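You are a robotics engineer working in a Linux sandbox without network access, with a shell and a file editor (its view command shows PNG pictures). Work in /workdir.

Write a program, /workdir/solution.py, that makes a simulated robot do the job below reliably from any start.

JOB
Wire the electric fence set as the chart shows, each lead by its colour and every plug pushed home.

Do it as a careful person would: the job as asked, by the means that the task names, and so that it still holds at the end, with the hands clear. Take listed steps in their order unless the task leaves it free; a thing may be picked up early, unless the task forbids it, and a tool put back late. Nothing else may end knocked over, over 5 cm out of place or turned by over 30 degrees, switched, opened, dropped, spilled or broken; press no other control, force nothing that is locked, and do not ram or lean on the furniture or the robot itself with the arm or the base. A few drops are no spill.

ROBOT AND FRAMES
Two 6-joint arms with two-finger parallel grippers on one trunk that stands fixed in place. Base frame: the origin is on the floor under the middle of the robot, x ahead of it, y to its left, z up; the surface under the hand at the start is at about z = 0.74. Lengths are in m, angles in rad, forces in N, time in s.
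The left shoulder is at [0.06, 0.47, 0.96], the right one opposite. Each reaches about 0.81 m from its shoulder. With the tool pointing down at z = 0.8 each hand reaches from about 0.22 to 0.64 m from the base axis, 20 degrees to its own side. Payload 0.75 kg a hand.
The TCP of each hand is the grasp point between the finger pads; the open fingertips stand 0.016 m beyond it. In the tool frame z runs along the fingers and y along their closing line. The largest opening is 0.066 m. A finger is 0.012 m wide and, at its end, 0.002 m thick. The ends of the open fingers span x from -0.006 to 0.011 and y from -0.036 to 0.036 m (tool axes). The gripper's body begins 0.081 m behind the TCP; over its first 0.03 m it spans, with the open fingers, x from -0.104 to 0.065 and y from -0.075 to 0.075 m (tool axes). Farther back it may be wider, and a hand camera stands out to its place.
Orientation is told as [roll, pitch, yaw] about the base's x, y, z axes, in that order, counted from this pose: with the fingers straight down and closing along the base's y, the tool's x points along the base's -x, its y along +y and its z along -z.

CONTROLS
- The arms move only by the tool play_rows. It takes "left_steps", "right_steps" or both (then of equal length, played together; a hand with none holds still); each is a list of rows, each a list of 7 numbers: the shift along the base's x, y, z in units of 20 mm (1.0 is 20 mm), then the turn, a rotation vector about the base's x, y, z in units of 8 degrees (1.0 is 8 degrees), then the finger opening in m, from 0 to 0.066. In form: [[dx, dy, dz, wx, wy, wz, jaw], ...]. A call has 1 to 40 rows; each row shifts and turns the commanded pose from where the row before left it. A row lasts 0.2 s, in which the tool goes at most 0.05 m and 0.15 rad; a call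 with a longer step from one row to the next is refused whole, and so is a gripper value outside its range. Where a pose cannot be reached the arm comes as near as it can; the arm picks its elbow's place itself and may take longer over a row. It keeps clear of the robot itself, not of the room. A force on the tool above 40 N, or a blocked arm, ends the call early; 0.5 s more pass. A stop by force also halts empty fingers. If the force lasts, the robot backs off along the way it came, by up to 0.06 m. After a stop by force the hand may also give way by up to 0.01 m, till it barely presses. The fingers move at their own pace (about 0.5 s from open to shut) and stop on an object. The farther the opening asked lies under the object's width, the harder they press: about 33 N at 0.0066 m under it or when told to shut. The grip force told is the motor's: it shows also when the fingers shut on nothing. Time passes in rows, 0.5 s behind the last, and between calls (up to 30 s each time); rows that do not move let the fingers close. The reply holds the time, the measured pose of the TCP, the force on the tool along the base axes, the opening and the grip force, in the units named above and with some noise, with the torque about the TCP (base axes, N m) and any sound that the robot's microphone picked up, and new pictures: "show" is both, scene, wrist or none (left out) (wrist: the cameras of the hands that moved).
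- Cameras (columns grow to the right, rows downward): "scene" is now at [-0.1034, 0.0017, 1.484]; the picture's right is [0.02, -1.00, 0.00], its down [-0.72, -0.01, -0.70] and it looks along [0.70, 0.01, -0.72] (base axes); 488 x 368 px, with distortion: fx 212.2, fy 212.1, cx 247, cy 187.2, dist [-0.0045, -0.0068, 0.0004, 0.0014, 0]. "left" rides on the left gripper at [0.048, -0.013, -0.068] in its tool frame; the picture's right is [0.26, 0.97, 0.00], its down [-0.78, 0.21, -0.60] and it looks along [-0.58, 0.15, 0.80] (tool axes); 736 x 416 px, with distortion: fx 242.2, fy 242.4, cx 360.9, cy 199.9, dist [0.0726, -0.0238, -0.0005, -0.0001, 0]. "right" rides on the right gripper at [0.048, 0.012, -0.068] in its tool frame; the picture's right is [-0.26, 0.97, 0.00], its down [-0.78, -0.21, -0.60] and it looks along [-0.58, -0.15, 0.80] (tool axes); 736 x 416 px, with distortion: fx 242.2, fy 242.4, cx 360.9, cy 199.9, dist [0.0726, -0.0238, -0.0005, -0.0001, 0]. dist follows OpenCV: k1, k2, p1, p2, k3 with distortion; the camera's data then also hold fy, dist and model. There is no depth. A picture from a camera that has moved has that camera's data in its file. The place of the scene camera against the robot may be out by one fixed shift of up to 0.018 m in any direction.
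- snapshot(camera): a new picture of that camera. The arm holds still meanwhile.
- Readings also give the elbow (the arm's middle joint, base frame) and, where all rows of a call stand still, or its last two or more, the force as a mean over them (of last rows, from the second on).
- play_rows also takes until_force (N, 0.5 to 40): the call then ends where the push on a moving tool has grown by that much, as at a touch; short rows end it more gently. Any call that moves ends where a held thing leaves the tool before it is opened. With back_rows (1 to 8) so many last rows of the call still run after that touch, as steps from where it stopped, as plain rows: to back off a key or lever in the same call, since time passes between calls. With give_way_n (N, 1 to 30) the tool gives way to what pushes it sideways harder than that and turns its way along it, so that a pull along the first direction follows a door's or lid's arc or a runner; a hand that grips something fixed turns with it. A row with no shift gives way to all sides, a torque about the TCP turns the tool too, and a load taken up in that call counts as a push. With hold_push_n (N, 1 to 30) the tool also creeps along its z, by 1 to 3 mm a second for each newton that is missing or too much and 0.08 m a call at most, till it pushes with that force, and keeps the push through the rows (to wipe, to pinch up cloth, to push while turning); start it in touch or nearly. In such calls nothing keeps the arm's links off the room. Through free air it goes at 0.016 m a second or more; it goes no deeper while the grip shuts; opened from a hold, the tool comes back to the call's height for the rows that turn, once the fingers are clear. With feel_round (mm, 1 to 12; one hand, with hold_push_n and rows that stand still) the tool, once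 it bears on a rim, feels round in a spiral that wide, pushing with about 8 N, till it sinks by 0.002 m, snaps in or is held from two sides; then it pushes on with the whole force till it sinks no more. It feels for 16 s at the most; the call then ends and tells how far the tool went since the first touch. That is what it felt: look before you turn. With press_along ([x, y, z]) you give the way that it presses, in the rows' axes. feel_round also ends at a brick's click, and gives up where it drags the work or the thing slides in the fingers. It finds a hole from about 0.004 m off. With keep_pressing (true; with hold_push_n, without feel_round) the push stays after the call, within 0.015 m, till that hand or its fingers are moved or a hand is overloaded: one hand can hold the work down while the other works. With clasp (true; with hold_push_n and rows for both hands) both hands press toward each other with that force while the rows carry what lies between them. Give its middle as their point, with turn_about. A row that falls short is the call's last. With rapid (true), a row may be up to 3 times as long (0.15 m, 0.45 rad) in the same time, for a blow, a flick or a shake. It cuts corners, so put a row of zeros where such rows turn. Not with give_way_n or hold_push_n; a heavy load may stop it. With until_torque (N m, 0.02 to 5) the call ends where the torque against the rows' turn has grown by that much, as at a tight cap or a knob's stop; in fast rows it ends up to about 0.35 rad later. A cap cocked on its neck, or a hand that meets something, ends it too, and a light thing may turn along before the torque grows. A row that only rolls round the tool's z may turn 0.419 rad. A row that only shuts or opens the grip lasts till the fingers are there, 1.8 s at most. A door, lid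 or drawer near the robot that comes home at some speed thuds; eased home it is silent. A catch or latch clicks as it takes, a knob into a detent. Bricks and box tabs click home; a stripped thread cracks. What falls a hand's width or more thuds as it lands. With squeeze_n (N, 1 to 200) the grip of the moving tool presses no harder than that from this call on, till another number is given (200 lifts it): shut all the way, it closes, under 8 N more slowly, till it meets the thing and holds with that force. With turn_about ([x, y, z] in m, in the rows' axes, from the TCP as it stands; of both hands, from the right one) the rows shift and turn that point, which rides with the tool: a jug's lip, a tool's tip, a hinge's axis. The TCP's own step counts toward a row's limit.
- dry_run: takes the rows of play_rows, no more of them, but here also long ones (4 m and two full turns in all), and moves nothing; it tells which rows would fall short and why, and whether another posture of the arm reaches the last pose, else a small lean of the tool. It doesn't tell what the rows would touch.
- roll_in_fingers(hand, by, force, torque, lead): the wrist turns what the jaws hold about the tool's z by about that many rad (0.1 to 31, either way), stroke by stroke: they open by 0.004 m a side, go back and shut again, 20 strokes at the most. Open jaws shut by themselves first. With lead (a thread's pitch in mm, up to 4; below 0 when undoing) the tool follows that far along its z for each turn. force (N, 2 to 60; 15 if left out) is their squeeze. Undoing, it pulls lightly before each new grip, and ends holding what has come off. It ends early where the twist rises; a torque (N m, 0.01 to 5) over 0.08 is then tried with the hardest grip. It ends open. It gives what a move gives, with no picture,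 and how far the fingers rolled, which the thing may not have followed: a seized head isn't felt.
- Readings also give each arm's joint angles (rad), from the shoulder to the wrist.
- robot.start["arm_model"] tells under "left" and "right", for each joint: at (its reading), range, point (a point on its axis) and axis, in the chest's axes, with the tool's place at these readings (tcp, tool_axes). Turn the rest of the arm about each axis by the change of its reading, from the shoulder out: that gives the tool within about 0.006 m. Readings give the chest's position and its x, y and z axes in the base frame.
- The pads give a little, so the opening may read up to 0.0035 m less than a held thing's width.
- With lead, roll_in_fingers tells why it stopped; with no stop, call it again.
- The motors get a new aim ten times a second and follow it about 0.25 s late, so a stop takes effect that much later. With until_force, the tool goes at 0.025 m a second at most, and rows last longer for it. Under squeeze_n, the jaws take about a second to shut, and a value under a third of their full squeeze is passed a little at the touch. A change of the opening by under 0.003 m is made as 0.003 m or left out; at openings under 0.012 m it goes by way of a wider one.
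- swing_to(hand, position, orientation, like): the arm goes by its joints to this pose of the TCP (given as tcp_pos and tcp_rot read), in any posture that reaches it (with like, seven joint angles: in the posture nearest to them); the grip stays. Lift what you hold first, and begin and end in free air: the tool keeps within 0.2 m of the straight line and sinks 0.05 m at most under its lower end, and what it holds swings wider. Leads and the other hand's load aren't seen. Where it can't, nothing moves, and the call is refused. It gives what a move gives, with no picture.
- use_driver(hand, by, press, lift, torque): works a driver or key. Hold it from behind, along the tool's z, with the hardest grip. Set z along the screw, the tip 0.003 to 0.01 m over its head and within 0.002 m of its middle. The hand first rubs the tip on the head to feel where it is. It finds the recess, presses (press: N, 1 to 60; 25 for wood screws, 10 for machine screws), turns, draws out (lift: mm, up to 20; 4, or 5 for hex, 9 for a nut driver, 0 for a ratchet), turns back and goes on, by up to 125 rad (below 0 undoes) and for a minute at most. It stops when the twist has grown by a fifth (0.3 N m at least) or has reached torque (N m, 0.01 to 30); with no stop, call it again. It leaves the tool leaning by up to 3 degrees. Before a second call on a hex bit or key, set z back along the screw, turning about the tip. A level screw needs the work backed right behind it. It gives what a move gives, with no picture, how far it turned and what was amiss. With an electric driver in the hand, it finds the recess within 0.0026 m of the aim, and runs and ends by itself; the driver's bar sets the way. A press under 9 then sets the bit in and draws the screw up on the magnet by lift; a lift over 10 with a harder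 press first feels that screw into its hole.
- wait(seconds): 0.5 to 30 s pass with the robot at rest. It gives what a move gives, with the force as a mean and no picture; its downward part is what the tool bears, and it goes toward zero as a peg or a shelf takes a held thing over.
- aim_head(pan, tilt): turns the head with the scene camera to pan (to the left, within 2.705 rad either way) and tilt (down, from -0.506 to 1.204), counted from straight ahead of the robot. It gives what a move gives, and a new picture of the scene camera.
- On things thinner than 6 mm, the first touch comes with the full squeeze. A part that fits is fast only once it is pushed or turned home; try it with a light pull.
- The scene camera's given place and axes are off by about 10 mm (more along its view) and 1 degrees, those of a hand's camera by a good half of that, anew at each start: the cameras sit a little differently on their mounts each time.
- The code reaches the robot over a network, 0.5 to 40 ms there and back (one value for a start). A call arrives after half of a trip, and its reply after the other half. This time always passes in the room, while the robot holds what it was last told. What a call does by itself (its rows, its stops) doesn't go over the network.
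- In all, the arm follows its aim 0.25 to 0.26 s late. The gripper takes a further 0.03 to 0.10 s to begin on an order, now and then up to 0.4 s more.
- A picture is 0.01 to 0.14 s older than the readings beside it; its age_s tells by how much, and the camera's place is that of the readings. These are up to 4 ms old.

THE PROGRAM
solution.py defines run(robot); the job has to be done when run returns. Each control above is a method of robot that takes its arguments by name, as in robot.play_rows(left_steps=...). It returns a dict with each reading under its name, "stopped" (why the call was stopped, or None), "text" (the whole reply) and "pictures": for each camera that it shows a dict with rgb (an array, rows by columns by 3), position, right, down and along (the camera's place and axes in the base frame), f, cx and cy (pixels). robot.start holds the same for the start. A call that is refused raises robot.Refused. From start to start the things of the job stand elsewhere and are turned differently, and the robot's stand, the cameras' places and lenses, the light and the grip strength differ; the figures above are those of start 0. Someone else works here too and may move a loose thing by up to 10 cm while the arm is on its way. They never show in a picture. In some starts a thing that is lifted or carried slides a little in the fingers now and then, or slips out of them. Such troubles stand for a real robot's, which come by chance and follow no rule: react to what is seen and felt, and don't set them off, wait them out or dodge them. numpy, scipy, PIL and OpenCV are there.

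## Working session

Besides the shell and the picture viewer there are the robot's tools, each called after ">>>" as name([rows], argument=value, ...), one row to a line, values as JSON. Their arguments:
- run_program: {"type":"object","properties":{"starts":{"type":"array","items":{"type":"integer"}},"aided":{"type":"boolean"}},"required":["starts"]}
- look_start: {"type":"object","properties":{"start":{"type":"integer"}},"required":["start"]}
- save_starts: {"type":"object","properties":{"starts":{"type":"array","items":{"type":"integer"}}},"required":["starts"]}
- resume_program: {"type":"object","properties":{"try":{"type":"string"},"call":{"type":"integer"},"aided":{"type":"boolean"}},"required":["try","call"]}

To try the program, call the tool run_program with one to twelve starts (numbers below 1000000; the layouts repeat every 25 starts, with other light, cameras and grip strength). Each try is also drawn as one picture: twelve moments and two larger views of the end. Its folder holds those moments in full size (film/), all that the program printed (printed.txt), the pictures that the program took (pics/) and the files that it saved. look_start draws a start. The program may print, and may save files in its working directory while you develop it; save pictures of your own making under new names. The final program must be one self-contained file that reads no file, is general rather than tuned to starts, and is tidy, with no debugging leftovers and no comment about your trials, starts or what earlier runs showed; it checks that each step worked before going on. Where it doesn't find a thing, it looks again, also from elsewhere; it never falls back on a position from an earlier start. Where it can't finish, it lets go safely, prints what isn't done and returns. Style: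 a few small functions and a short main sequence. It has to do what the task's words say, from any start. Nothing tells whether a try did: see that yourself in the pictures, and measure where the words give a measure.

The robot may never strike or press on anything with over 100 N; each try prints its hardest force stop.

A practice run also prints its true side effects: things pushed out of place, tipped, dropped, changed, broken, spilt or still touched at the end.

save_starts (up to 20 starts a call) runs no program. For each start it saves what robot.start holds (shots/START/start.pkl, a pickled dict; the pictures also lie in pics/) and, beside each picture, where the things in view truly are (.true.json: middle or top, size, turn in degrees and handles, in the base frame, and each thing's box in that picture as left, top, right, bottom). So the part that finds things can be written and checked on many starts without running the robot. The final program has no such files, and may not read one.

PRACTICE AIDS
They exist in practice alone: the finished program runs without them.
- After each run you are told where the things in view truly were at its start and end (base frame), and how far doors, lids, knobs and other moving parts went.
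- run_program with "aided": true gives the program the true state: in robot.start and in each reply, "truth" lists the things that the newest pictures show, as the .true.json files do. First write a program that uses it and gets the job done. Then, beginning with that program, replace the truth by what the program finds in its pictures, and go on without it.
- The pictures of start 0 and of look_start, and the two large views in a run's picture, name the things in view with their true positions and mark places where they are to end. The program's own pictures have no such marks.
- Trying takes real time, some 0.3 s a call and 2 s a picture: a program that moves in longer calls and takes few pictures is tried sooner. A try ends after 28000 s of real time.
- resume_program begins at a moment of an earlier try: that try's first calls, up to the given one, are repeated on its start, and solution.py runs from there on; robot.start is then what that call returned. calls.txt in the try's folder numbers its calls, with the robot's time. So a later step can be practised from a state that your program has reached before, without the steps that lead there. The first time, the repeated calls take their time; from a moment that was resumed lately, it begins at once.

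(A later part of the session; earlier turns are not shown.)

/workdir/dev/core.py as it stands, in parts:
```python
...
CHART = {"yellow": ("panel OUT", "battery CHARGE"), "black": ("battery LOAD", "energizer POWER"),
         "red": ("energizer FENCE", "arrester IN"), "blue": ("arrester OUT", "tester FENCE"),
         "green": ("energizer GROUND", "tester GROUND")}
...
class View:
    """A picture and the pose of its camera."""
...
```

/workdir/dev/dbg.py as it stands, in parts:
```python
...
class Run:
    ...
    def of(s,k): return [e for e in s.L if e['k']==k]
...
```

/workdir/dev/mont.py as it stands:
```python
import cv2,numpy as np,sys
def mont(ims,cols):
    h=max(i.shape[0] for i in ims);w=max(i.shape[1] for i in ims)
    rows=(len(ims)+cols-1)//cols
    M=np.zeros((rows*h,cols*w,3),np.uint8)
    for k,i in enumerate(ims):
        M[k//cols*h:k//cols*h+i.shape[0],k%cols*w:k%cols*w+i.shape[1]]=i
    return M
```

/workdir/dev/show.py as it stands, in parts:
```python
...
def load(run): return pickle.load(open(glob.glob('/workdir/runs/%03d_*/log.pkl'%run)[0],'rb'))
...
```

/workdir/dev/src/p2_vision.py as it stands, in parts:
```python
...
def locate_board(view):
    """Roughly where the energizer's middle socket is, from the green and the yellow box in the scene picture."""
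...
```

View /workdir/start0/pics/000_scene.png

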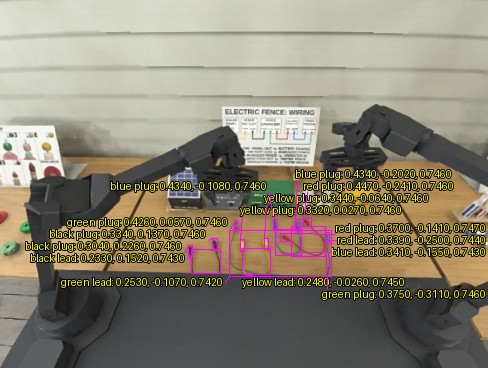

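```bash
cd /workdir; ls runs/015_start0; for d in runs/015_*; do echo == $d; cat $d/printed.txt | cut -c1-200 | tail -45; done
```

```text
calls.txt
core_used.py
film
film.png
log.pkl
pics
printed.txt
solution.py
== runs/015_start0
red lead: stopped in row 4 (right hand): the force on the tool passed its limit at 40 N (the readings are from after the stop); the commanded pose is now the measured one
276|510    *  stopped in row 3 (right hand): the force on the tool passed its limit at 40 N (the readings are from after the
Traceback (most recent call last):
  File "/workdir/dev/core.py", line 628, in wire
    plug_in(arm, board, colour, name, pick_up(arm, board, colour, plug, grip))
    ~~~~~~~^^^^^^^^^^^^^^^^^^^^^^^^^^^^^^^^^^^^^^^^^^^^^^^^^^^^^^^^^^^^^^^^^^^
  File "/workdir/dev/core.py", line 604, in plug_in
    arm.move(home @ pose([-0.022, 0, 0]) @ grip, 0.01, np.zeros(6))
    ~~~~~~~~^^^^^^^^^^^^^^^^^^^^^^^^^^^^^^^^^^^^^^^^^^^^^^^^^^^^^^^
  File "/workdir/dev/wrap.py", line 25, in g
    r=f(*a,**k)
  File "/workdir/dev/core.py", line 343, in move
    self.play(aims + self.chain(goal)[1].T @ push / STIFFNESS)
    ~~~~~~~~~^^^^^^^^^^^^^^^^^^^^^^^^^^^^^^^^^^^^^^^^^^^^^^^^^
  File "/workdir/dev/core.py", line 326, in play
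    raise Trouble(reply["stopped"] or "a pose is out of reach")
core.Trouble: stopped in row 4 (right hand): the force on the tool passed its limit at 40 N (the readings are from after the stop); the commanded pose is now the measured one

During handling of the above exception, another exception occurred:

Traceback (most recent call last):
  File "/workdir/dev/wrap.py", line 54, in run
    try: (main or core.run)(Proxy(robot))
         ~~~~~~~~~~~~~~~~~~^^^^^^^^^^^^^^
  File "/workdir/dev/core.py", line 648, in run
    for name in wire(board, colour, names):
                ~~~~^^^^^^^^^^^^^^^^^^^^^^
  File "/workdir/dev/core.py", line 633, in wire
    put_down(arm, board)
    ~~~~~~~~^^^^^^^^^^^^
  File "/workdir/dev/core.py", line 613, in put_down
    arm.hop(spot, 0.82)
    ~~~~~~~^^^^^^^^^^^^
  File "/workdir/dev/core.py", line 350, in hop
    self.move(raised)
    ~~~~~~~~~^^^^^^^^
  File "/workdir/dev/wrap.py", line 25, in g
    r=f(*a,**k)
  File "/workdir/dev/core.py", line 338, in move
    self.play([*aims, aims[-1], goal + self.sag])
    ~~~~~~~~~^^^^^^^^^^^^^^^^^^^^^^^^^^^^^^^^^^^^
  File "/workdir/dev/core.py", line 326, in play
    raise Trouble(reply["stopped"] or "a pose is out of reach")
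core.Trouble: stopped in row 3 (right hand): the force on the tool passed its limit at 40 N (the readings are from after the stop); the commanded pose is now the measured one
276|510 real 617 s
== runs/015_start18
red lead: stopped in row 3 (right hand): the force on the tool passed its limit at 42 N (the readings are from after the stop); the commanded pose is now the measured one
229|451    *  stopped in row 3 (right hand): the force on the tool passed its limit at 40 N (the readings are from after the
Traceback (most recent call last):
  File "/workdir/dev/core.py", line 628, in wire
    plug_in(arm, board, colour, name, pick_up(arm, board, colour, plug, grip))
    ~~~~~~~^^^^^^^^^^^^^^^^^^^^^^^^^^^^^^^^^^^^^^^^^^^^^^^^^^^^^^^^^^^^^^^^^^^
  File "/workdir/dev/core.py", line 604, in plug_in
    arm.move(home @ pose([-0.022, 0, 0]) @ grip, 0.01, np.zeros(6))
    ~~~~~~~~^^^^^^^^^^^^^^^^^^^^^^^^^^^^^^^^^^^^^^^^^^^^^^^^^^^^^^^
  File "/workdir/dev/wrap.py", line 25, in g
    r=f(*a,**k)
  File "/workdir/dev/core.py", line 343, in move
    self.play(aims + self.chain(goal)[1].T @ push / STIFFNESS)
    ~~~~~~~~~^^^^^^^^^^^^^^^^^^^^^^^^^^^^^^^^^^^^^^^^^^^^^^^^^
  File "/workdir/dev/core.py", line 326, in play
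    raise Trouble(reply["stopped"] or "a pose is out of reach")
core.Trouble: stopped in row 3 (right hand): the force on the tool passed its limit at 42 N (the readings are from after the stop); the commanded pose is now the measured one

During handling of the above exception, another exception occurred:

Traceback (most recent call last):
  File "/workdir/dev/wrap.py", line 54, in run
    try: (main or core.run)(Proxy(robot))
         ~~~~~~~~~~~~~~~~~~^^^^^^^^^^^^^^
  File "/workdir/dev/core.py", line 648, in run
    for name in wire(board, colour, names):
                ~~~~^^^^^^^^^^^^^^^^^^^^^^
  File "/workdir/dev/core.py", line 633, in wire
    put_down(arm, board)
    ~~~~~~~~^^^^^^^^^^^^
  File "/workdir/dev/core.py", line 613, in put_down
    arm.hop(spot, 0.82)
    ~~~~~~~^^^^^^^^^^^^
  File "/workdir/dev/core.py", line 350, in hop
    self.move(raised)
    ~~~~~~~~~^^^^^^^^
  File "/workdir/dev/wrap.py", line 25, in g
    r=f(*a,**k)
  File "/workdir/dev/core.py", line 338, in move
    self.play([*aims, aims[-1], goal + self.sag])
    ~~~~~~~~~^^^^^^^^^^^^^^^^^^^^^^^^^^^^^^^^^^^^
  File "/workdir/dev/core.py", line 326, in play
    raise Trouble(reply["stopped"] or "a pose is out of reach")
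core.Trouble: stopped in row 3 (right hand): the force on the tool passed its limit at 40 N (the readings are from after the stop); the commanded pose is now the measured one
229|451 real 573 s
== runs/015_start3
77|150    * snap 
78|150   push True pre [-0.6 0.1] depth 0:2.6 2:3.6 4:4.3 6:4.8 8:5.8 10:6.0 12:7.1 14:8.1 16:11.0 0:10.3 end [0.6 -1.4]
yellow lead: no plug lies within reach
yellow lead: no plug lies within reach
yellow lead: no plug lies within reach
Not done: the yellow lead is not in panel OUT.
91|169 choose ['(0.409 0.407 -37)', '(0.351 0.333 -37)'] -> left (0.409 0.407 -37) battery LOAD tilt 30
99|191   picked w 0.012 grip [-2.8 0.0 12.0]
105|204   held [-5.6 -0.4 12.7] tilt 31.2
121|224    * snap 
122|225   push True pre [-0.7 0.0] depth 0:2.2 2:3.9 4:5.1 6:6.0 8:6.9 10:7.3 12:9.4 14:11.7 0:11.1 end [0.8 -1.7]
127|234 choose ['(0.422 0.276 97)'] -> left (0.422 0.276 97) energizer POWER tilt 30
135|251   picked w 0.012 grip [-4.0 0.0 12.0]
140|259   held [-11.4 -0.8 8.0] tilt 31.7
156|279    * snap 
157|280   push True pre [0.4 -0.3] depth 0:-0.4 2:0.6 4:1.8 6:3.3 8:4.6 10:7.5 0:7.4 end [1.6 -1.6]
164|297 choose ['(0.423 -0.119 13)', '(0.401 -0.028 14)'] -> right (0.401 -0.028 14) arrester IN tilt 30
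172|308   picked w 0.012 grip [-1.0 0.0 12.0]
177|314   held [-2.1 0.2 14.2] tilt 31.3
193|334    * snap 
194|335   push True pre [-0.6 0.3] depth 0:2.8 2:4.8 4:7.9 6:9.8 8:10.8 10:10.8 12:14.5 0:14.1 end [-0.5 -1.1]
199|342 choose ['(0.496 -0.162 7)'] -> right (0.496 -0.162 7) energizer FENCE tilt 30
207|354   picked w 0.012 grip [-1.0 0.0 12.0]
212|362   held [-3.0 0.0 13.2] tilt 30.8
226|380    * snap stopped in row 3 (right hand): the arm was blocked; the commanded pose is now the measured one
227|381   push True pre [0.5 0.4] depth 0:2.2 2:4.5 4:7.0 6:9.7 8:11.7 10:14.3 0:15.6 end [-0.4 -1.1]
232|388 choose ['(0.487 -0.076 2)', '(0.478 0.018 6)'] -> right (0.478 0.018 6) arrester OUT tilt 30
240|400   picked w 0.012 grip [-2.1 0.0 12.0]
245|406   held [-3.3 -0.1 13.6] tilt 30.9
259|424    * snap 
260|425   push True pre [0.1 0.6] depth 0:2.0 2:4.2 4:6.0 6:8.6 8:10.5 10:12.0 12:15.7 0:15.9 end [-0.2 -0.7]
blue lead: no plug lies within reach
blue lead: no plug lies within reach
blue lead: no plug lies within reach
Not done: the blue lead is not in tester FENCE.
275|451 choose ['(0.475 -0.255 -0)', '(0.463 0.115 2)'] -> right (0.475 -0.255 -0) energizer GROUND tilt 30
285|473   picked w 0.012 grip [-4.1 0.0 12.0]
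290|483   held [-4.9 0.0 13.7] tilt 30.7
306|503    * snap stopped in row 3 (right hand): the arm was blocked; the commanded pose is now the measured one
307|504   push True pre [1.2 0.9] depth 0:1.8 2:5.2 4:7.0 6:11.1 8:13.4 0:16.5 end [-0.3 0.2]
green lead: no plug lies within reach
green lead: no plug lies within reach
green lead: no plug lies within reach
Not done: the green lead is not in tester GROUND.
320|528 real 759 s
```

```bash
cd /workdir; ls dev shots shots/0 shots/0/pics; python3 - <<'E'
import json,glob
t=json.load(open(glob.glob('/workdir/shots/0/pics/*scene.true.json')[0]))
print(type(t))
for x in (t if isinstance(t,list) else t.get('things',t)): print(x)
E
```

```text
dev:
__pycache__
arm.py
ba.pkl
ba.py
ba2.py
build.sh
calheld.py
core.py
dbg.py
det.pkl
det.py
ekf.py
fing.pkl
fingfit.py
geo.py
kin.py
lin.pkl
mont.py
ortho.png
ortho.py
plot.py
r12.pkl
rb.py
replay12.py
ring.py
sfm.pkl
sfm.py
show.py
src
tfind.py
theld.py
tik.py
tips.py
tmove.py
tplug.py
tpush.py
vis.py
wrap.py

shots:
0
1
10
11
12
13
14
15
16
17
18
19
2
20
21
22
23
24
3
4
5
6
7
8
9

shots/0:
pics
start.pkl

shots/0/pics:
000_left.json
000_left.png
000_left.true.json
000_right.json
000_right.png
000_right.true.json
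000_scene.json
000_scene.png
000_scene.true.json
<class 'dict'>
{'name': 'yellow lead', 'centre': [0.248, -0.026, 0.745], 'corners': [[0.318, -0.067, 0.746], [0.306, 0.026, 0.746], [0.211, 0.005, 0.747], [0.218, -0.061, 0.746]], 'top_z': 0.747, 'box': [242, 248, 270, 274]}
{'name': 'yellow plug', 'centre': [0.332, 0.027, 0.746], 'size': [0.013, 0.013, 0.038], 'yaw': -87.0, 'tilt': 90, 'foot_top_z': [0.74, 0.753], 'box': [240, 239, 244, 251]}
{'name': 'yellow plug', 'centre': [0.344, -0.064, 0.746], 'size': [0.013, 0.013, 0.038], 'yaw': -85.0, 'tilt': 90, 'foot_top_z': [0.74, 0.753], 'box': [264, 238, 268, 249]}
{'name': 'black lead', 'centre': [0.233, 0.152, 0.743], 'corners': [[0.309, 0.128, 0.746], [0.279, 0.217, 0.746], [0.192, 0.17, 0.742], [0.208, 0.109, 0.742]], 'top_z': 0.746, 'box': [191, 249, 220, 273]}
{'name': 'black plug', 'centre': [0.304, 0.226, 0.746], 'size': [0.013, 0.013, 0.038], 'yaw': -71.0, 'tilt': 90, 'foot_top_z': [0.74, 0.753], 'box': [188, 245, 192, 256]}
{'name': 'black plug', 'centre': [0.334, 0.137, 0.746], 'size': [0.013, 0.013, 0.038], 'yaw': -71.0, 'tilt': 90, 'foot_top_z': [0.74, 0.753], 'box': [212, 238, 217, 250]}
{'name': 'red lead', 'centre': [0.339, -0.25, 0.744], 'corners': [[0.423, -0.257, 0.746], [0.351, -0.163, 0.748], [0.292, -0.246, 0.744], [0.345, -0.297, 0.742]], 'top_z': 0.748, 'box': [291, 226, 325, 256]}
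{'name': 'red plug', 'centre': [0.37, -0.141, 0.747], 'size': [0.013, 0.013, 0.042], 'yaw': -40.0, 'tilt': 87, 'foot_top_z': [0.739, 0.754], 'box': [280, 233, 291, 241]}
{'name': 'red plug', 'centre': [0.447, -0.241, 0.746], 'size': [0.013, 0.013, 0.042], 'yaw': -57.0, 'tilt': 90, 'foot_top_z': [0.74, 0.753], 'box': [303, 218, 311, 226]}
{'name': 'blue lead', 'centre': [0.341, -0.155, 0.743], 'corners': [[0.405, -0.202, 0.746], [0.405, -0.108, 0.746], [0.307, -0.124, 0.742], [0.303, -0.188, 0.742]], 'top_z': 0.746, 'box': [275, 229, 301, 255]}
{'name': 'blue plug', 'centre': [0.434, -0.108, 0.746], 'size': [0.013, 0.013, 0.042], 'yaw': -90.0, 'tilt': 90, 'foot_top_z': [0.74, 0.753], 'box': [273, 219, 277, 229]}
{'name': 'blue plug', 'centre': [0.434, -0.202, 0.746], 'size': [0.013, 0.013, 0.042], 'yaw': -90.0, 'tilt': 90, 'foot_top_z': [0.74, 0.753], 'box': [295, 219, 299, 230]}
{'name': 'green lead', 'centre': [0.253, -0.107, 0.742], 'corners': [[0.397, 0.06, 0.746], [0.255, 0.066, 0.742], [0.203, -0.264, 0.742], [0.346, -0.307, 0.746]], 'top_z': 0.746, 'box': [229, 230, 331, 276]}
{'name': 'green plug', 'centre': [0.426, 0.057, 0.746], 'size': [0.013, 0.013, 0.042], 'yaw': -97.0, 'tilt': 90, 'foot_top_z': [0.74, 0.753], 'box': [234, 220, 237, 231]}
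{'name': 'green plug', 'centre': [0.375, -0.311, 0.746], 'size': [0.013, 0.013, 0.042], 'yaw': -98.0, 'tilt': 90, 'foot_top_z': [0.74, 0.753], 'box': [325, 232, 329, 243]}
```

View /workdir/runs/015_start3/film.png

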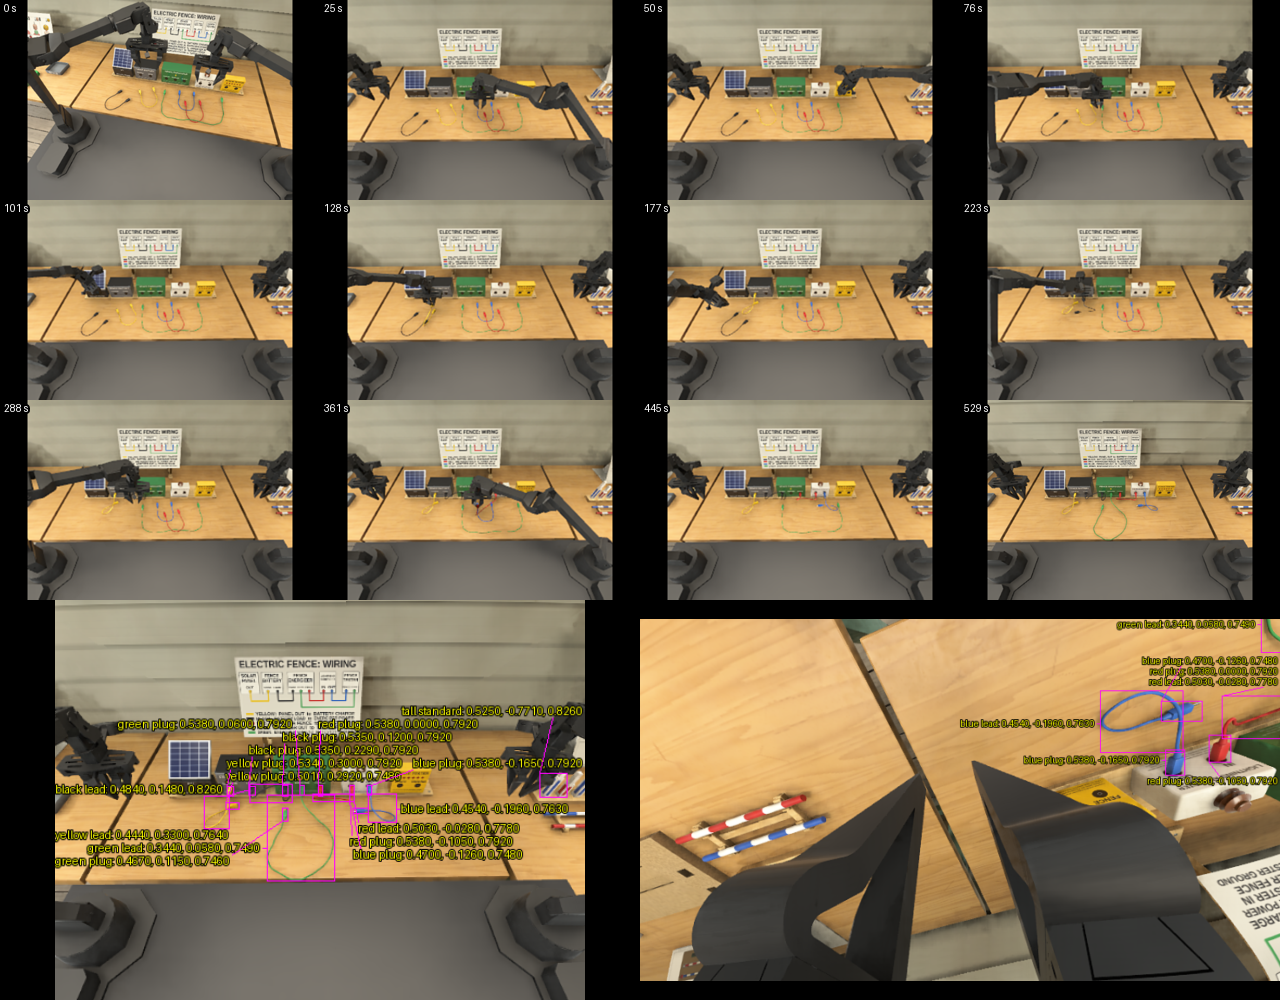

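```bash
cd /workdir/dev; cat tpush.py; python3 tpush.py 15_start0 230 276 2>&1 | cut -c1-170 | head -70
```

```text
from dbg import *
R=Run(sys.argv[1]);lo,hi=int(sys.argv[2]),int(sys.argv[3]);C={e['n']:e for e in R.of('call')};M={e['n']:e for e in R.of('move')}
for n in range(lo,hi+1):
    c=C[n];r=c['r']
    if c['name']!='play_rows':print(n,c['name']);continue
    h='left' if 'left_steps' in c['kw'] else 'right';e=M.get(n)
    s='%d %s rows %d F %s T %s w %.4f z %.3f'%(n,h[0],len(c['kw'][h+'_steps']),np.array(r[h+'_wrist_force']),np.array(r[h+'_wrist_torque'])*10,r[h+'_width'],r[h+'_tcp_pos'][2])
    if e: g=gap(e['target'],e['tool']);s+=' tool %s err %s %s push %s'%((e['tool'][:3,3]*1e3).round(1),g[:3]*1e3,np.degrees(g[3:]),None if e['push'] is None else round(np.linalg.norm(e['push'][:3])))
    print(s,(r['stopped'] or '')[:18])
230 r rows 4 F [-21.2   4.1  -3.3] T [1.8 4.1 0.4] w 0.0118 z 0.806 tool [ 474.1 -246.4  805.5] err [-1.6  2.4 -0.9] [ 0.4  0.1 -0.1] push 16 
231 r rows 4 F [-31.6  -1.3   2. ] T [3.2 4.5 2.8] w 0.0118 z 0.805 tool [ 473.7 -246.3  805.2] err [-2.4  2.4 -1.2] [ 0.4  0.3 -0. ] push 18 
232 r rows 4 F [-26.1   2.7  -3.3] T [5.5 5.3 3.9] w 0.0118 z 0.806 tool [ 474.4 -245.9  805.8] err [-1.3  2.9 -0.6] [0.3 0.2 0.2] push 20 
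233 r rows 4 F [-35.3  -0.6   1.8] T [2.5 4.5 1.9] w 0.0118 z 0.806 tool [ 474.3 -245.9  805.7] err [-2.1  2.9 -0.7] [0.1 0.2 0.4] push 22 
234 r rows 4 F [-34.3  -0.5   0.4] T [4.3 3.7 6.8] w 0.0118 z 0.806 tool [ 475.1 -245.6  806.3] err [-1.2  3.1 -0.1] [ 0.1 -0.1  0.5] push 24 
235 r rows 5 F [ 4.8  3.1 -4.8] T [-1.  -0.5 -0.9] w 0.0118 z 0.806 tool [ 474.7 -249.4  805.9] err [-0.5 -0.6 -0.5] [-0.1  0.2  0.2] push 0 
236 r rows 2 F [ 7.4  4.4 -6.5] T [1.9 0.9 0.1] w 0.0118 z 0.806 tool [ 461.7 -248.   805. ] err [ 0.8  0.9 -1.4] [-0.2 -0.1  0. ] push 0 
237 r rows 3 F [ 1.5  1.6 -1.6] T [-0.7  0.  -1.4] w 0.0118 z 0.807 tool [ 456.1 -248.3  806.4] err [ 0.2  0.7 -2. ] [-0.1  0.1  0.1] push None 
238 r rows 3 F [ 1.4  1.  -2. ] T [-1.7 -0.5 -0.7] w 0.0118 z 0.810 tool [ 461.3 -247.9  809.6] err [1.3 1.  1.2] [ 0.1 -0.3 -0.1] push None 
239 r rows 3 F [-2.3 -1.6 -1. ] T [-1.  -0.3 -0.1] w 0.0118 z 0.809 tool [ 461.2 -249.2  808.3] err [-0.7 -0.3 -0.1] [-0.1  0.3 -0.1] push None 
240 r rows 4 F [-7.2 -2.7  2.2] T [-1.8 -0.8 -1.1] w 0.0118 z 0.809 tool [ 472.7 -248.5  809.3] err [0.7 0.3 0.9] [ 0.1 -0.1 -0.1] push 0 
241 r rows 3 F [-12.2  -5.7   5.4] T [0.5 0.4 1. ] w 0.0118 z 0.809 tool [ 474.6 -249.4  808. ] err [-0.1 -0.7 -0.4] [-0.1  0.1 -0.1] push 2 
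242 r rows 3 F [-16.9  -4.4   7.3] T [-0.1  0.8 -0.9] w 0.0118 z 0.807 tool [ 474.8 -247.7  808. ] err [-1.7  1.  -0.4] [ 0.4  0.2 -0.1] push 4 
243 r rows 3 F [-19.6  -4.4   7.5] T [2.9 1.8 1. ] w 0.0118 z 0.807 tool [ 475.2 -248.4  807.3] err [-1.6  0.3 -1.1] [ 0.4  0.3 -0.3] push 6 
244 r rows 3 F [-20.3  -4.1   0.7] T [2.  1.6 3.1] w 0.0118 z 0.807 tool [ 474.8 -247.6  807.4] err [-2.3  1.1 -1. ] [-0.   0.4  0.2] push 8 
245 r rows 3 F [-16.    0.2   1.5] T [2.8 3.6 1. ] w 0.0118 z 0.807 tool [ 474.7 -247.7  807.2] err [-2.   1.1 -1.2] [ 0.5  0.2 -0.2] push 10 
246 r rows 3 F [-23.9  -4.    0.5] T [3.  2.2 4.2] w 0.0118 z 0.807 tool [ 474.6 -247.7  806.4] err [-2.  1. -2.] [0.1 0.4 0.1] push 12 
247 r rows 3 F [-20.7   0.2  -6.1] T [2.9 3.1 4.9] w 0.0118 z 0.807 tool [ 475.2 -247.2  807. ] err [-1.3  1.5 -1.4] [ 0.3  0.3 -0.1] push 14 
248 r rows 3 F [-26.7   0.3  -3.2] T [3.4 5.2 1.8] w 0.0118 z 0.807 tool [ 475.1 -247.1  806.9] err [-2.1  1.6 -1.5] [ 0.3  0.4 -0. ] push 16 
249 r rows 3 F [-26.    2.1  -5.2] T [1.3 4.5 1.2] w 0.0118 z 0.807 tool [ 475.4 -247.9  806.8] err [-1.6  0.8 -1.6] [ 0.3  0.4 -0.2] push 18 
250 r rows 3 F [-30.2   2.1  -0.7] T [2.7 5.  0.9] w 0.0118 z 0.808 tool [ 476.5 -247.   807.7] err [-0.8  1.8 -0.7] [ 0.7  0.2 -0.3] push 20 
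251 r rows 3 F [-39.   -3.4   2.7] T [3.1 3.2 5.2] w 0.0118 z 0.808 tool [ 476.5 -246.9  807.8] err [-1.9  1.8 -0.6] [0.1 0.3 0.3] push 22 
252 r rows 3 F [-2.  -2.1  1.3] T [ 0.3  0.  -0.1] w 0.0118 z 0.808 stopped in row 3 (
253 r rows 2 F [ 1.4  1.1 -0.6] T [2.6 0.7 0.6] w 0.0118 z 0.809 tool [ 476.5 -247.8  809.4] err [0.2 0.9 1. ] [-0.1 -0.   0.1] push 0 
254 r rows 3 F [ 8.1  4.3 -6.2] T [1.9 0.5 0.7] w 0.0118 z 0.817 tool [ 465.1 -246.6  815.8] err [4.2 2.3 7.4] [ 0.5 -0.8  0.1] push 0 
255 r rows 4 F [ 0.6  0.8 -1.7] T [1.7 0.6 0.4] w 0.0118 z 0.813 tool [ 459.4 -246.2  812.3] err [3.5 2.7 7.9] [ 0.5 -0.8  0.4] push None 
256 r rows 3 F [-2.1 -2.4 -1.3] T [ 0.5 -0.3  1. ] w 0.0118 z 0.811 tool [ 462.6 -248.   809.5] err [2.6 0.9 5.1] [ 0.2 -0.5 -0. ] push None 
257 r rows 3 F [-2.6 -2.1 -1.2] T [-0.2 -0.1  0.7] w 0.0118 z 0.807 tool [ 462.5 -247.7  806.3] err [0.6 1.2 1.9] [ 0.2 -0.3  0. ] push None 
258 r rows 3 F [ 0.8  1.5 -2.5] T [-1.5 -0.4 -1.5] w 0.0118 z 0.807 tool [ 465.6 -247.8  806.8] err [1.6 1.1 2.4] [ 0.2 -0.1  0.1] push None 
259 r rows 3 F [-1.1 -1.5 -1.3] T [ 1.1 -0.2  1.3] w 0.0118 z 0.805 tool [ 465.  -248.4  804.8] err [0.  0.4 0.4] [ 0.2 -0.   0. ] push None 
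260 r rows 3 F [-6.7 -4.2  3. ] T [-1.8 -0.7 -0.3] w 0.0118 z 0.805 tool [ 472.4 -248.3  804.2] err [ 0.4  0.5 -0.2] [0.1 0.  0.1] push 0 
261 r rows 3 F [-6.7 -4.   2.1] T [-0.5 -0.3  0.6] w 0.0118 z 0.806 tool [ 476.9 -251.5  805.7] err [ 2.5 -2.7  1.3] [ 0.1 -0.1 -0.4] push 2 
262 r rows 4 F [-10.1  -4.1   3.6] T [-1.2 -0.4 -0.1] w 0.0118 z 0.806 tool [ 480.6 -249.2  806.1] err [ 1.7 -0.5  1.7] [ 0.  -0.3  0.1] push 4 
263 r rows 3 F [-22.1  -7.4  10. ] T [2.3 0.6 2.7] w 0.0118 z 0.805 tool [ 481.8 -249.2  804.9] err [-0.9 -0.5  0.5] [-0.2 -0.1 -0. ] push 6 
264 r rows 3 F [-22.9  -4.9   9.9] T [ 0.3  1.3 -1.5] w 0.0118 z 0.805 tool [ 482.5 -248.4  805.1] err [-1.3  0.3  0.7] [ 0.3 -0.2 -0.5] push 8 
265 r rows 3 F [-29.9  -7.3  10.1] T [-0.2 -0.1  0.5] w 0.0118 z 0.805 tool [ 483.  -248.7  804.6] err [-1.5 -0.1  0.2] [ 0.1  0.1 -0.3] push 10 
266 r rows 2 F [-30.9  -6.6   9.6] T [2.3 1.4 1.3] w 0.0118 z 0.804 tool [ 483.3 -248.5  804.9] err [-1.7  0.1  0.5] [ 0.   0.  -0.1] push 12 
267 r rows 3 F [-27.5  -4.8   6.1] T [4.  2.5 2.6] w 0.0118 z 0.804 tool [ 484.9 -248.6  804.4] err [-0.4  0.1  0.1] [ 0.3  0.1 -0.2] push 14 
268 r rows 2 F [-34.8  -6.3   6.6] T [3.9 1.6 5.2] w 0.0118 z 0.804 tool [ 485.5 -248.5  804.3] err [-1.3  0.1 -0.1] [ 0.3  0.  -0.3] push 16 
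269 r rows 2 F [-32.2  -4.3   4.2] T [1.  0.8 3.1] w 0.0118 z 0.803 tool [ 487.2 -248.8  803.5] err [-0.3 -0.2 -0.9] [-0.   0.1 -0.1] push 18 
270 r rows 3 F [-33.8  -3.7  -3.9] T [1.  1.  3.6] w 0.0118 z 0.803 tool [ 487.7 -248.7  802.9] err [-1.5 -0.1 -1.5] [-0.   0.4 -0. ] push 20 
271 r rows 3 F [-35.4  -4.1  -3.2] T [2.9 0.4 4.6] w 0.0118 z 0.803 tool [ 488.6 -248.5  803.4] err [-1.   0.1 -1. ] [ 0.3  0.4 -0.2] push 22 
272 r rows 3 F [-6.4 -3.8  6.1] T [ 1.6 -1.1  1.8] w 0.0118 z 0.803 stopped in row 3 (
273 r rows 2 F [-4.7 -1.8  1.2] T [ 1.5 -0.5 -0.5] w 0.0118 z 0.803 tool [ 488.2 -250.1  803.6] err [-0.3 -1.6 -0.8] [ 0.2  0.3 -0.6] push 0 
274 r rows 4 F [-5.  -2.6  0.6] T [-0.9 -1.5 -0.2] w 0.0118 z 0.806 stopped in row 4 (
275 r rows 5 F [ 20.4  12.4 -25.9] T [-3.  -1.9 -1.3] w 0.0118 z 0.805 tool [ 485.1 -250.5  805.5] err [  0.1  -0.5 -14.5] [-0.7  1.2  0.4] push None 
276 r rows 12 F [-1.3 -1.5 -1.1] T [-1.2 -3.  -0.8] w 0.0118 z 0.806 stopped in row 3 (
```

```bash
cd /workdir/dev; for r in 015_start0 015_start18; do grep -E "push|held|choose" ../runs/$r/printed.txt | cut -c1-175; done; python3 - <<'E'
from dbg import *
import json
for s in range(25):
    st=pickle.load(open(f'/workdir/shots/{s}/start.pkl','rb'))
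    t=json.load(open(f'/workdir/shots/{s}/pics/000_scene.true.json'))
    t=t if isinstance(t,list) else [v for v in t.values() if isinstance(v,list)][0]
    P={c:[x for x in t if x['name']==c+' plug'] for c in CHART}
    g=[x['centre'][1] for x in P['green']]
    b=locate_board(View(st['pictures']['scene']))
    print(s,None if b is None else b.round(2).tolist(),' '.join(c[0]+':'+','.join('%.0f/%.0f'%(x['centre'][0]*100,x['centre'][1]*100) for x in P[c]) for c in CHART))
E
```

```text
51|119 choose ['(0.340 -0.061 6)', '(0.327 0.030 5)'] -> left (0.340 -0.061 6) battery CHARGE tilt 30
67|153   held [-4.0 -0.5 12.6] tilt 30.7
82|172   push True pre [0.0 -0.3] depth 0:1.5 2:2.2 4:4.7 6:5.6 8:6.1 10:6.8 12:10.1 0:9.9 end [0.6 -0.7]
87|180 choose ['(0.332 0.061 -56)'] -> left (0.332 0.061 -56) panel OUT tilt 25
100|202   held [-6.7 -1.4 8.9] tilt 25.9
114|220   push True pre [0.8 -0.5] depth 0:3.2 2:4.6 4:5.1 6:5.5 8:8.9 10:13.0 0:12.2 end [1.2 -1.1]
119|228 choose ['(0.297 0.227 20)', '(0.328 0.139 18)'] -> left (0.297 0.227 20) battery LOAD tilt 30
132|250   held [-5.5 -0.2 13.1] tilt 30.9
146|269   push True pre [0.1 -0.3] depth 0:2.3 2:4.3 4:5.6 6:6.9 8:9.3 10:11.9 0:11.1 end [-0.1 -0.9]
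151|276 choose ['(0.374 0.129 89)'] -> right (0.374 0.129 89) energizer POWER tilt 35
163|306 choose ['(0.373 0.130 88)'] -> right (0.373 0.130 88) energizer POWER tilt 35
173|328 choose ['(0.374 0.130 88)'] -> right (0.374 0.130 88) energizer POWER tilt 35
183|352 choose ['(0.368 -0.143 52)', '(0.445 -0.240 33)'] -> right (0.368 -0.143 52) arrester IN tilt 35
201|397 choose ['(0.445 -0.240 33)', '(0.369 -0.143 52)'] -> right (0.369 -0.143 52) arrester IN tilt 35
214|435   held [-1.6 1.2 14.4] tilt 36.9
235|464   push False pre [-0.5 -0.5] depth 0:3.9 2:4.5 4:4.8 6:4.5 8:4.5 10:4.6 12:4.7 14:4.8 16:5.2 18:4.7 20:5.4 22:5.4 24:6.2 0:5.7 end [-0.6 -0.5]
253|484   push False pre [-0.3 -0.3] depth 0:3.7 2:5.6 4:5.8 6:6.1 8:5.8 10:5.7 12:5.6 14:6.2 16:6.1 18:6.4 20:7.5 22:7.5 0:7.5 end [0.9 1.0]
273|506   push False pre [0.5 0.4] depth 0:3.4 2:7.9 4:11.7 6:12.8 8:13.5 10:14.0 12:14.3 14:15.9 16:16.6 18:18.2 20:18.7 22:19.6 0:19.2 end [-1.8 -0.9]
    self.play(aims + self.chain(goal)[1].T @ push / STIFFNESS)
47|110 choose ['(0.331 0.114 -16)', '(0.344 0.214 -11)'] -> left (0.331 0.114 -16) battery CHARGE tilt 30
60|131   held [-2.9 -0.6 12.9] tilt 30.8
75|151   push True pre [0.7 -0.1] depth 0:2.2 2:3.2 4:5.1 6:6.2 8:7.4 10:8.8 12:10.2 0:10.3 end [0.5 -0.1]
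80|159 choose ['(0.358 0.228 -8)'] -> left (0.358 0.228 -8) panel OUT tilt 30
95|189 choose ['(0.366 0.232 -7)', '(0.465 0.230 -174)'] -> left (0.366 0.232 -7) panel OUT tilt 30
116|232 choose ['(0.358 0.367 18)', '(0.398 0.294 26)'] -> left (0.358 0.367 18) battery LOAD tilt 30
131|265 choose ['(0.397 0.293 27)', '(0.357 0.368 20)'] -> left (0.357 0.368 20) battery LOAD tilt 30
146|297 choose ['(0.398 0.294 28)', '(0.356 0.370 23)'] -> left (0.356 0.370 23) battery LOAD tilt 30
161|330 choose ['(0.398 0.294 27)', '(0.357 0.372 23)'] -> left (0.357 0.372 23) battery LOAD tilt 30
178|371 choose ['(0.338 -0.271 -9)', '(0.353 -0.178 -8)'] -> right (0.338 -0.271 -9) arrester IN tilt 30
193|400 choose ['(0.353 -0.179 -9)', '(0.338 -0.271 -9)'] -> right (0.338 -0.271 -9) arrester IN tilt 30
206|424   held [-5.3 0.1 14.6] tilt 31.2
226|447   push False pre [0.4 0.3] depth 0:3.3 2:4.1 4:4.7 6:4.3 8:4.8 10:4.4 12:4.6 14:10.0 16:11.7 0:13.2 end [-0.8 -0.8]
    self.play(aims + self.chain(goal)[1].T @ push / STIFFNESS)
0 [0.44, -0.09] y:33/3,34/-6 b:30/23,33/14 r:37/-14,45/-24 b:43/-11,43/-20 g:43/6,38/-31
1 [0.51, 0.02] y:49/21,48/12 b:37/26,41/18 r:38/-6,42/-14 b:49/-1,48/-10 g:50/8,45/-29
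2 [0.53, -0.09] y:43/13,46/4 b:45/31,47/22 r:42/-17,42/-27 b:47/-8,49/-18 g:46/-0,46/-37
3 [0.56, 0.07] y:44/28,48/20 b:41/40,35/33 r:41/-3,43/-12 b:48/2,49/-8 g:47/12,48/-26
4 [0.5, 0.1] y:43/17,42/7 b:47/34,49/25 r:41/-8,35/-17 b:50/7,50/-3 g:49/12,47/-24
5 [0.51, 0.0] y:44/18,41/9 b:38/26,38/17 r:48/-7,42/-13 b:47/1,49/-9 g:42/4,44/-33
6 [0.49, -0.02] y:36/19,38/10 b:43/40,41/31 r:38/-8,33/-16 b:44/-4,44/-14 g:42/6,42/-31
7 [0.56, 0.12] y:45/30,40/21 b:48/46,50/37 r:44/6,42/-3 b:47/10,48/0 g:37/15,49/-20
8 [0.5, -0.06] y:40/8,39/-1 b:41/24,40/15 r:46/-12,46/-21 b:48/-6,49/-16 g:44/4,44/-33
9 [0.45, 0.01] y:35/20,38/11 b:34/25,34/16 r:35/-12,36/-22 b:43/2,41/-8 g:44/7,39/-30
10 [0.47, -0.03] y:41/18,42/9 b:45/37,45/28 r:35/-12,40/-20 b:39/-6,44/-14 g:38/2,39/-35
11 [0.47, 0.01] y:43/20,40/11 b:36/37,41/30 r:39/-6,43/-15 b:44/-1,43/-10 g:45/4,45/-33
12 [0.48, -0.07] y:44/14,38/6 b:37/29,34/20 r:39/-23,41/-32 b:36/-2,39/-11 g:45/0,40/-36
13 [0.5, 0.0] y:41/11,38/2 b:49/34,49/25 r:44/-7,45/-16 b:48/-2,47/-11 g:46/3,50/-34
14 [0.54, -0.06] y:48/14,45/5 b:48/36,46/27 r:38/-15,35/-21 b:41/-4,46/-12 g:43/10,43/-27
15 [0.46, 0.1] y:40/28,36/20 b:44/49,39/41 r:42/-6,42/-16 b:43/11,39/2 g:41/15,37/-22
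16 [0.49, 0.05] y:38/16,37/7 b:35/29,37/20 r:40/-13,37/-22 b:40/2,38/-7 g:42/11,42/-26
17 [0.52, -0.04] y:44/15,40/6 b:39/30,34/22 r:44/-21,48/-30 b:47/-6,48/-15 g:38/-1,49/-36
18 [0.44, -0.01] y:35/21,34/11 b:32/34,38/26 r:36/-18,35/-27 b:38/-3,39/-12 g:40/2,38/-35
19 [0.51, 0.04] y:34/17,33/8 b:43/42,38/33 r:39/1,40/-9 b:38/4,39/-4 g:44/15,43/-22
20 [0.53, -0.11] y:45/8,41/0 b:39/28,41/19 r:42/-26,40/-35 b:47/-9,50/-18 g:46/-5,43/-42
21 [0.47, 0.01] y:42/19,36/10 b:44/37,42/28 r:38/-13,36/-21 b:37/2,40/-7 g:39/15,43/-22
22 [0.54, -0.01] y:49/18,48/9 b:46/35,46/26 r:48/-15,48/-25 b:48/-2,44/-11 g:38/16,50/-19
23 [0.54, -0.02] y:45/12,41/3 b:42/33,47/24 r:41/-8,42/-18 b:49/-8,50/-17 g:50/3,48/-34
24 [0.5, -0.12] y:44/13,42/3 b:45/27,46/18 r:42/-15,43/-24 b:43/-10,47/-18 g:45/-6,45/-43
```

```bash
cd /workdir/dev; sed -n 1,40p ../runs/015_start18/printed.txt | grep -v Trace | cut -c1-150 | sed -n 8,24p; python3 tpush.py 15_start18 118 127 | cut -c1-170;  python3 tpush.py 15_start18 52 55 | cut -c1-170; python3 tpush.py 15_start18 180 189 | cut -c1-170
```

```text
80|159 choose ['(0.358 0.228 -8)'] -> left (0.358 0.228 -8) panel OUT tilt 30
87|171    *  stopped in row 2 (left hand): the force on the tool passed its limit at 54 N (the readings are from after the 
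yellow lead: stopped in row 2 (left hand): the force on the tool passed its limit at 54 N (the readings are from after the stop); the commanded pose i
95|189 choose ['(0.366 0.232 -7)', '(0.465 0.230 -174)'] -> left (0.366 0.232 -7) panel OUT tilt 30
103|206   picked w 0.0119 grip [0.9 0.0 12.0]
105|211    *  stopped in row 9 (left hand): the force on the tool passed its limit at 40 N (the readings are from after the 
yellow lead: stopped in row 9 (left hand): the force on the tool passed its limit at 40 N (the readings are from after the stop); the commanded pose i
yellow lead: no plug lies within reach
Not done: the yellow lead is not in panel OUT.
116|232 choose ['(0.358 0.367 18)', '(0.398 0.294 26)'] -> left (0.358 0.367 18) battery LOAD tilt 30
123|246    *  stopped in row 1 (left hand): the force on the tool passed its limit at 57 N (the readings are from after the 
black lead: stopped in row 1 (left hand): the force on the tool passed its limit at 57 N (the readings are from after the stop); the commanded pose is
131|265 choose ['(0.397 0.293 27)', '(0.357 0.368 20)'] -> left (0.357 0.368 20) battery LOAD tilt 30
138|279    *  stopped in row 2 (left hand): the force on the tool passed its limit at 56 N (the readings are from after the 
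black lead: stopped in row 2 (left hand): the force on the tool passed its limit at 56 N (the readings are from after the stop); the commanded pose is
146|297 choose ['(0.398 0.294 28)', '(0.356 0.370 23)'] -> left (0.356 0.370 23) battery LOAD tilt 30
153|311    *  stopped in row 1 (left hand): the force on the tool passed its limit at 60 N (the readings are from after the 
118 l rows 12 F [-0.6  0.6 -3.4] T [-0.9 -0.1 -1.1] w 0.0259 z 0.818 tool [339.3 362.3 816.2] err [-2.9  1.  -1.8] [ 0.4  0.8 -0.2] push None 
119 snapshot
120 l rows 11 F [-0.7  1.8 -0.1] T [-1.9  1.4 -1.2] w 0.0259 z 0.780 tool [354.2 363.4 779.1] err [-1.2 -1.8  1.1] [-0.2  0.2  0.2] push None 
121 l rows 6 F [ 1.8 -2.7 -1.2] T [ 1.8 -1.5  1.6] w 0.0259 z 0.765 tool [355.1 364.2 763.7] err [-0.3 -1.   0.7] [-0.2  0.2  0.2] push None 
122 l rows 3 F [-13.2   2.5  28.5] T [2.4 6.9 3. ] w 0.0270 z 0.760 tool [355.3 364.7 758.8] err [-0.1 -0.5  3.8] [-0.3 -0.2  0.1] push 0 
123 l rows 3 F [-1.4 -0.9  0.6] T [ 1.8 -1.1  1.3] w 0.0209 z 0.760 stopped in row 1 (
124 l rows 13 F [ 4.5 -3.1 -1.9] T [0.1 0.4 0.7] w 0.0119 z 0.820 tool [355.7 371.7 818.6] err [ 1.   4.1 -1.4] [-0.1 -0.4  0.7] push None 
125 l rows 3 F [-2.7  3.4 -1.6] T [-1.8  0.2 -1.8] w 0.0119 z 0.820 tool [351.  370.6 819.1] err [-0.7  2.9 -0.9] [-0.1 -0.1  0.3] push None 
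126 l rows 13 F [ 0.1 -1.  -3.4] T [ 2.2 -2.1  0.2] w 0.0119 z 0.763 tool [353.3 367.3 761.6] err [ 1.6 -0.4 -0.4] [-0.3 -0.   0. ] push None 
127 l rows 3 F [ 0.1 -0.5  0.5] T [-1.2  1.2  0.3] w 0.0259 z 0.763 
52 l rows 4 F [ 0.3 -2.  -0.9] T [ 1.9 -1.1  1.3] w 0.0259 z 0.763 tool [329.3 114.2 763.2] err [ 0.3 -0.8  0.2] [-0.   0.1  0. ] push None 
53 l rows 3 F [-5.7  5.6 16.6] T [2.3 2.3 1.1] w 0.0266 z 0.759 tool [328.8 114.8 758.7] err [-0.2 -0.2  3.7] [-0.1 -0.3 -0.2] push 0 
54 l rows 3 F [-3.8  5.6  1.6] T [ 1.  -1.2  0.3] w 0.0119 z 0.759 
55 l rows 9 F [ 1.2  0.2 -2.2] T [-1.3 -0.4 -1.5] w 0.0119 z 0.818 tool [328.7 113.9 817.1] err [-0.2 -1.1 -0.9] [ 0.1 -0.   0. ] push None 
180 r rows 10 F [-2.2 -3.  -1.7] T [1.3 0.3 1.6] w 0.0259 z 0.817 tool [ 320.8 -268.9  818. ] err [-0.3 -0.2  0. ] [ 0.2  0.2 -0.1] push None 
181 snapshot
182 r rows 8 F [ 0.7  0.8 -2.6] T [-0.1  0.2 -0.6] w 0.0259 z 0.776 tool [ 336.2 -269.9  777.9] err [-0.9  0.8 -0.1] [-0.4  0.2  0.2] push None 
183 r rows 5 F [-0.1  1.1 -1. ] T [-1.4 -1.3 -1.1] w 0.0259 z 0.760 tool [ 336.8 -269.8  763. ] err [-0.2  1.  -0. ] [ 0.  -0.1  0.3] push None 
184 r rows 3 F [-14.4  -8.3  27.2] T [-4.4  3.9 -2.9] w 0.0270 z 0.757 tool [ 338.6 -269.   759.8] err [1.5 1.7 4.8] [ 0.4 -0.5  0.2] push 0 
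185 r rows 3 F [-0.5  1.1  0.9] T [-1.8 -1.3 -1.4] w 0.0230 z 0.757 stopped in row 1 (
186 r rows 11 F [-0.6 -0.1 -2.3] T [ 0.5 -0.1  1.2] w 0.0119 z 0.824 tool [ 341.6 -267.7  825.2] err [2.5 3.3 5.2] [ 0.8 -0.6  0. ] push None 
187 r rows 3 F [-0.1 -1.  -2.3] T [1.7 0.3 1.4] w 0.0119 z 0.822 tool [ 340.1 -270.2  822.6] err [1.  0.8 2.6] [ 0.4 -0.2  0. ] push None 
188 r rows 11 F [0.3 0.2 0. ] T [-0.1 -0.1 -0.4] w 0.0119 z 0.760 tool [ 339.3 -270.4  762.6] err [0.2 0.6 0.6] [0.3 0.3 0. ] push None 
189 r rows 3 F [ 0.5  1.4 -2.8] T [-1.7 -1.8 -0.2] w 0.0259 z 0.760 
```

```bash
cd /workdir/dev; python3 tpush.py 15_start18 101 110 | cut -c1-170; python3 - <<'E'
from dbg import *
R=Run('15_start18')
for e in R.of('call'):
    if e['n'] in (104,105): print(e['n'],np.array(e['r']['left_joint angles']).round(2).tolist(),e['r']['left_tcp_pos'],e['r']['text'][:300]);print(np.array(e['kw']['left_steps'])[:12].round(2).tolist())
zs=[]
for r in ('15_start0','15_start3','15_start18'):
    R=Run(r)
    print([ (e['side'][0],round(e['tool'][2,3]*1e3,1)) for e in R.of('move') if e['push'] is not None and e['target'][2,3]<.757])
E
python3 dbg.py 15_start18 83 93 98 112 114 119
```

```text
101 l rows 3 F [-5.7  7.2  9.8] T [ 2.2 -1.1  0.9] w 0.0256 z 0.759 tool [367.9 232.9 758.9] err [ 3.3 -0.   3.9] [-0.2 -0.6  0.4] push 0 
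102 l rows 3 F [-0.2 -0.8  0. ] T [ 1.7 -2.5  0.4] w 0.0119 z 0.759 
103 l rows 15 F [ 1.  -4.2 -2.4] T [ 2.8 -0.8  1.2] w 0.0119 z 0.817 tool [363.9 232.6 816.7] err [-0.7 -0.3 -1.3] [ 0.1  0.2 -0.1] push None 
104 l rows 5 F [ 4.8 -0.4 -8.2] T [-0.8  0.2 -0.8] w 0.0119 z 0.827 tool [365.4 237.8 826.6] err [ 1.5  5.1 -3.4] [0.5 0.3 0.7] push None 
105 l rows 27 F [ 7.7 -4.  -7.3] T [2.4 0.9 2.4] w 0.0122 z 0.831 stopped in row 9 (
106 l rows 5 F [13.  -7.3 -6. ] T [0.4 0.  0.9] w 0.0122 z 0.822 tool [357.9 272.3 821.6] err [ 6.3 -1.1  1.6] [-0.4 -0.5  0.3] push None 
107 l rows 14 F [ 8.8 -3.3 -1.5] T [ 1.3 -1.4  0.3] w 0.0119 z 0.767 tool [358.2 270.5 767.2] err [ 6.6 -3.   5.2] [-0.3 -1.  -0. ] push None 
108 l rows 3 F [ 0.4 -0.9 -1. ] T [-0.2  0.1 -0.7] w 0.0259 z 0.766 
109 l rows 16 F [ 1.2 -0.5 -2.4] T [-2.9 -0.2 -0.7] w 0.0259 z 0.838 tool [336.5 269.8 836.8] err [-6.4  0.  -3.2] [ 0.6  0.7 -0.7] push None 
110 l rows 8 F [1.2 0.3 1. ] T [1.  0.9 1.1] w 0.0259 z 0.881 tool [335.4 269.5 880.3] err [-1.1 -0.2  0.3] [ 0.2 -0.  -0. ] push None 
104 [0.8, 0.21, 0.0, 2.29, -0.98, 0.35, 1.46] [0.367, 0.2348, 0.8265] time: 208.2
left_tcp_pos: [0.367, 0.2348, 0.8265]
left_tcp_rot: [0.014, -0.52, -0.227]
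left_wrist_force: [4.8, -0.4, -8.2]
left_wrist_torque: [-0.08, 0.02, -0.08]
left_width: 0.0119
left_gripper_force: 31.7
left_joint angles: [0.799, 0.213, 0.0, 2.288, -0.979, 0.346, 1.463]
left_elbow: [0.1452, 0.38
[[0.15, -0.15, 0.51, -0.07, -0.08, 0.01, 0.0], [-0.0, 0.01, 0.22, 0.0, -0.0, 0.0, 0.0], [-0.0, 0.01, 0.22, -0.0, 0.0, 0.0, 0.0], [0.0, 0.0, 0.0, 0.0, 0.0, 0.0, 0.0], [-0.16, 0.14, -0.33, 0.08, 0.09, -0.02, 0.0]]
105 [0.72, 0.15, 0.0, 2.33, -0.74, 0.39, 1.16] [0.3639, 0.2717, 0.8309] time: 210.8
left_tcp_pos: [0.3639, 0.2717, 0.8309]
left_tcp_rot: [0.059, -0.445, -0.223]
left_wrist_force: [7.7, -4.0, -7.3]
left_wrist_torque: [0.24, 0.09, 0.24]
left_width: 0.0122
left_gripper_force: 32.1
left_joint angles: [0.721, 0.154, 0.0, 2.325, -0.742, 0.389, 1.164]
left_elbow: [0.139, 0.400
[[-0.07, 0.68, 0.01, 0.14, 0.09, 0.14, 0.0], [-0.11, 0.32, 0.0, 0.1, 0.08, 0.02, 0.0], [-0.11, 0.32, 0.0, 0.1, 0.09, 0.03, 0.0], [-0.11, 0.32, 0.0, 0.09, 0.09, 0.03, 0.0], [-0.11, 0.32, 0.0, 0.09, 0.1, 0.03, 0.0], [-0.11, 0.32, 0.0, 0.08, 0.1, 0.03, 0.0], [-0.11, 0.32, 0.0, 0.07, 0.11, 0.04, 0.0], [-0.11, 0.32, 0.0, 0.07, 0.11, 0.04, 0.0], [-0.11, 0.32, 0.0, 0.06, 0.12, 0.04, 0.0], [-0.11, 0.32, 0.0, 0.05, 0.12, 0.05, 0.0], [-0.11, 0.32, 0.0, 0.04, 0.12, 0.05, 0.0], [-0.11, 0.32, 0.0, 0.04, 0.13, 0.05, 0.0]]
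[('l', np.float64(757.4)), ('l', np.float64(758.6)), ('l', np.float64(757.5)), ('r', np.float64(758.6))]
[('l', np.float64(758.6)), ('l', np.float64(757.9)), ('l', np.float64(758.1)), ('r', np.float64(758.1)), ('r', np.float64(760.0)), ('r', np.float64(760.0)), ('r', np.float64(759.7))]
[('l', np.float64(758.7)), ('l', np.float64(758.6)), ('l', np.float64(758.9)), ('l', np.float64(758.8)), ('l', np.float64(758.5)), ('l', np.float64(758.7)), ('l', np.float64(758.6)), ('r', np.float64(759.8)), ('r', np.float64(759.3))]
```

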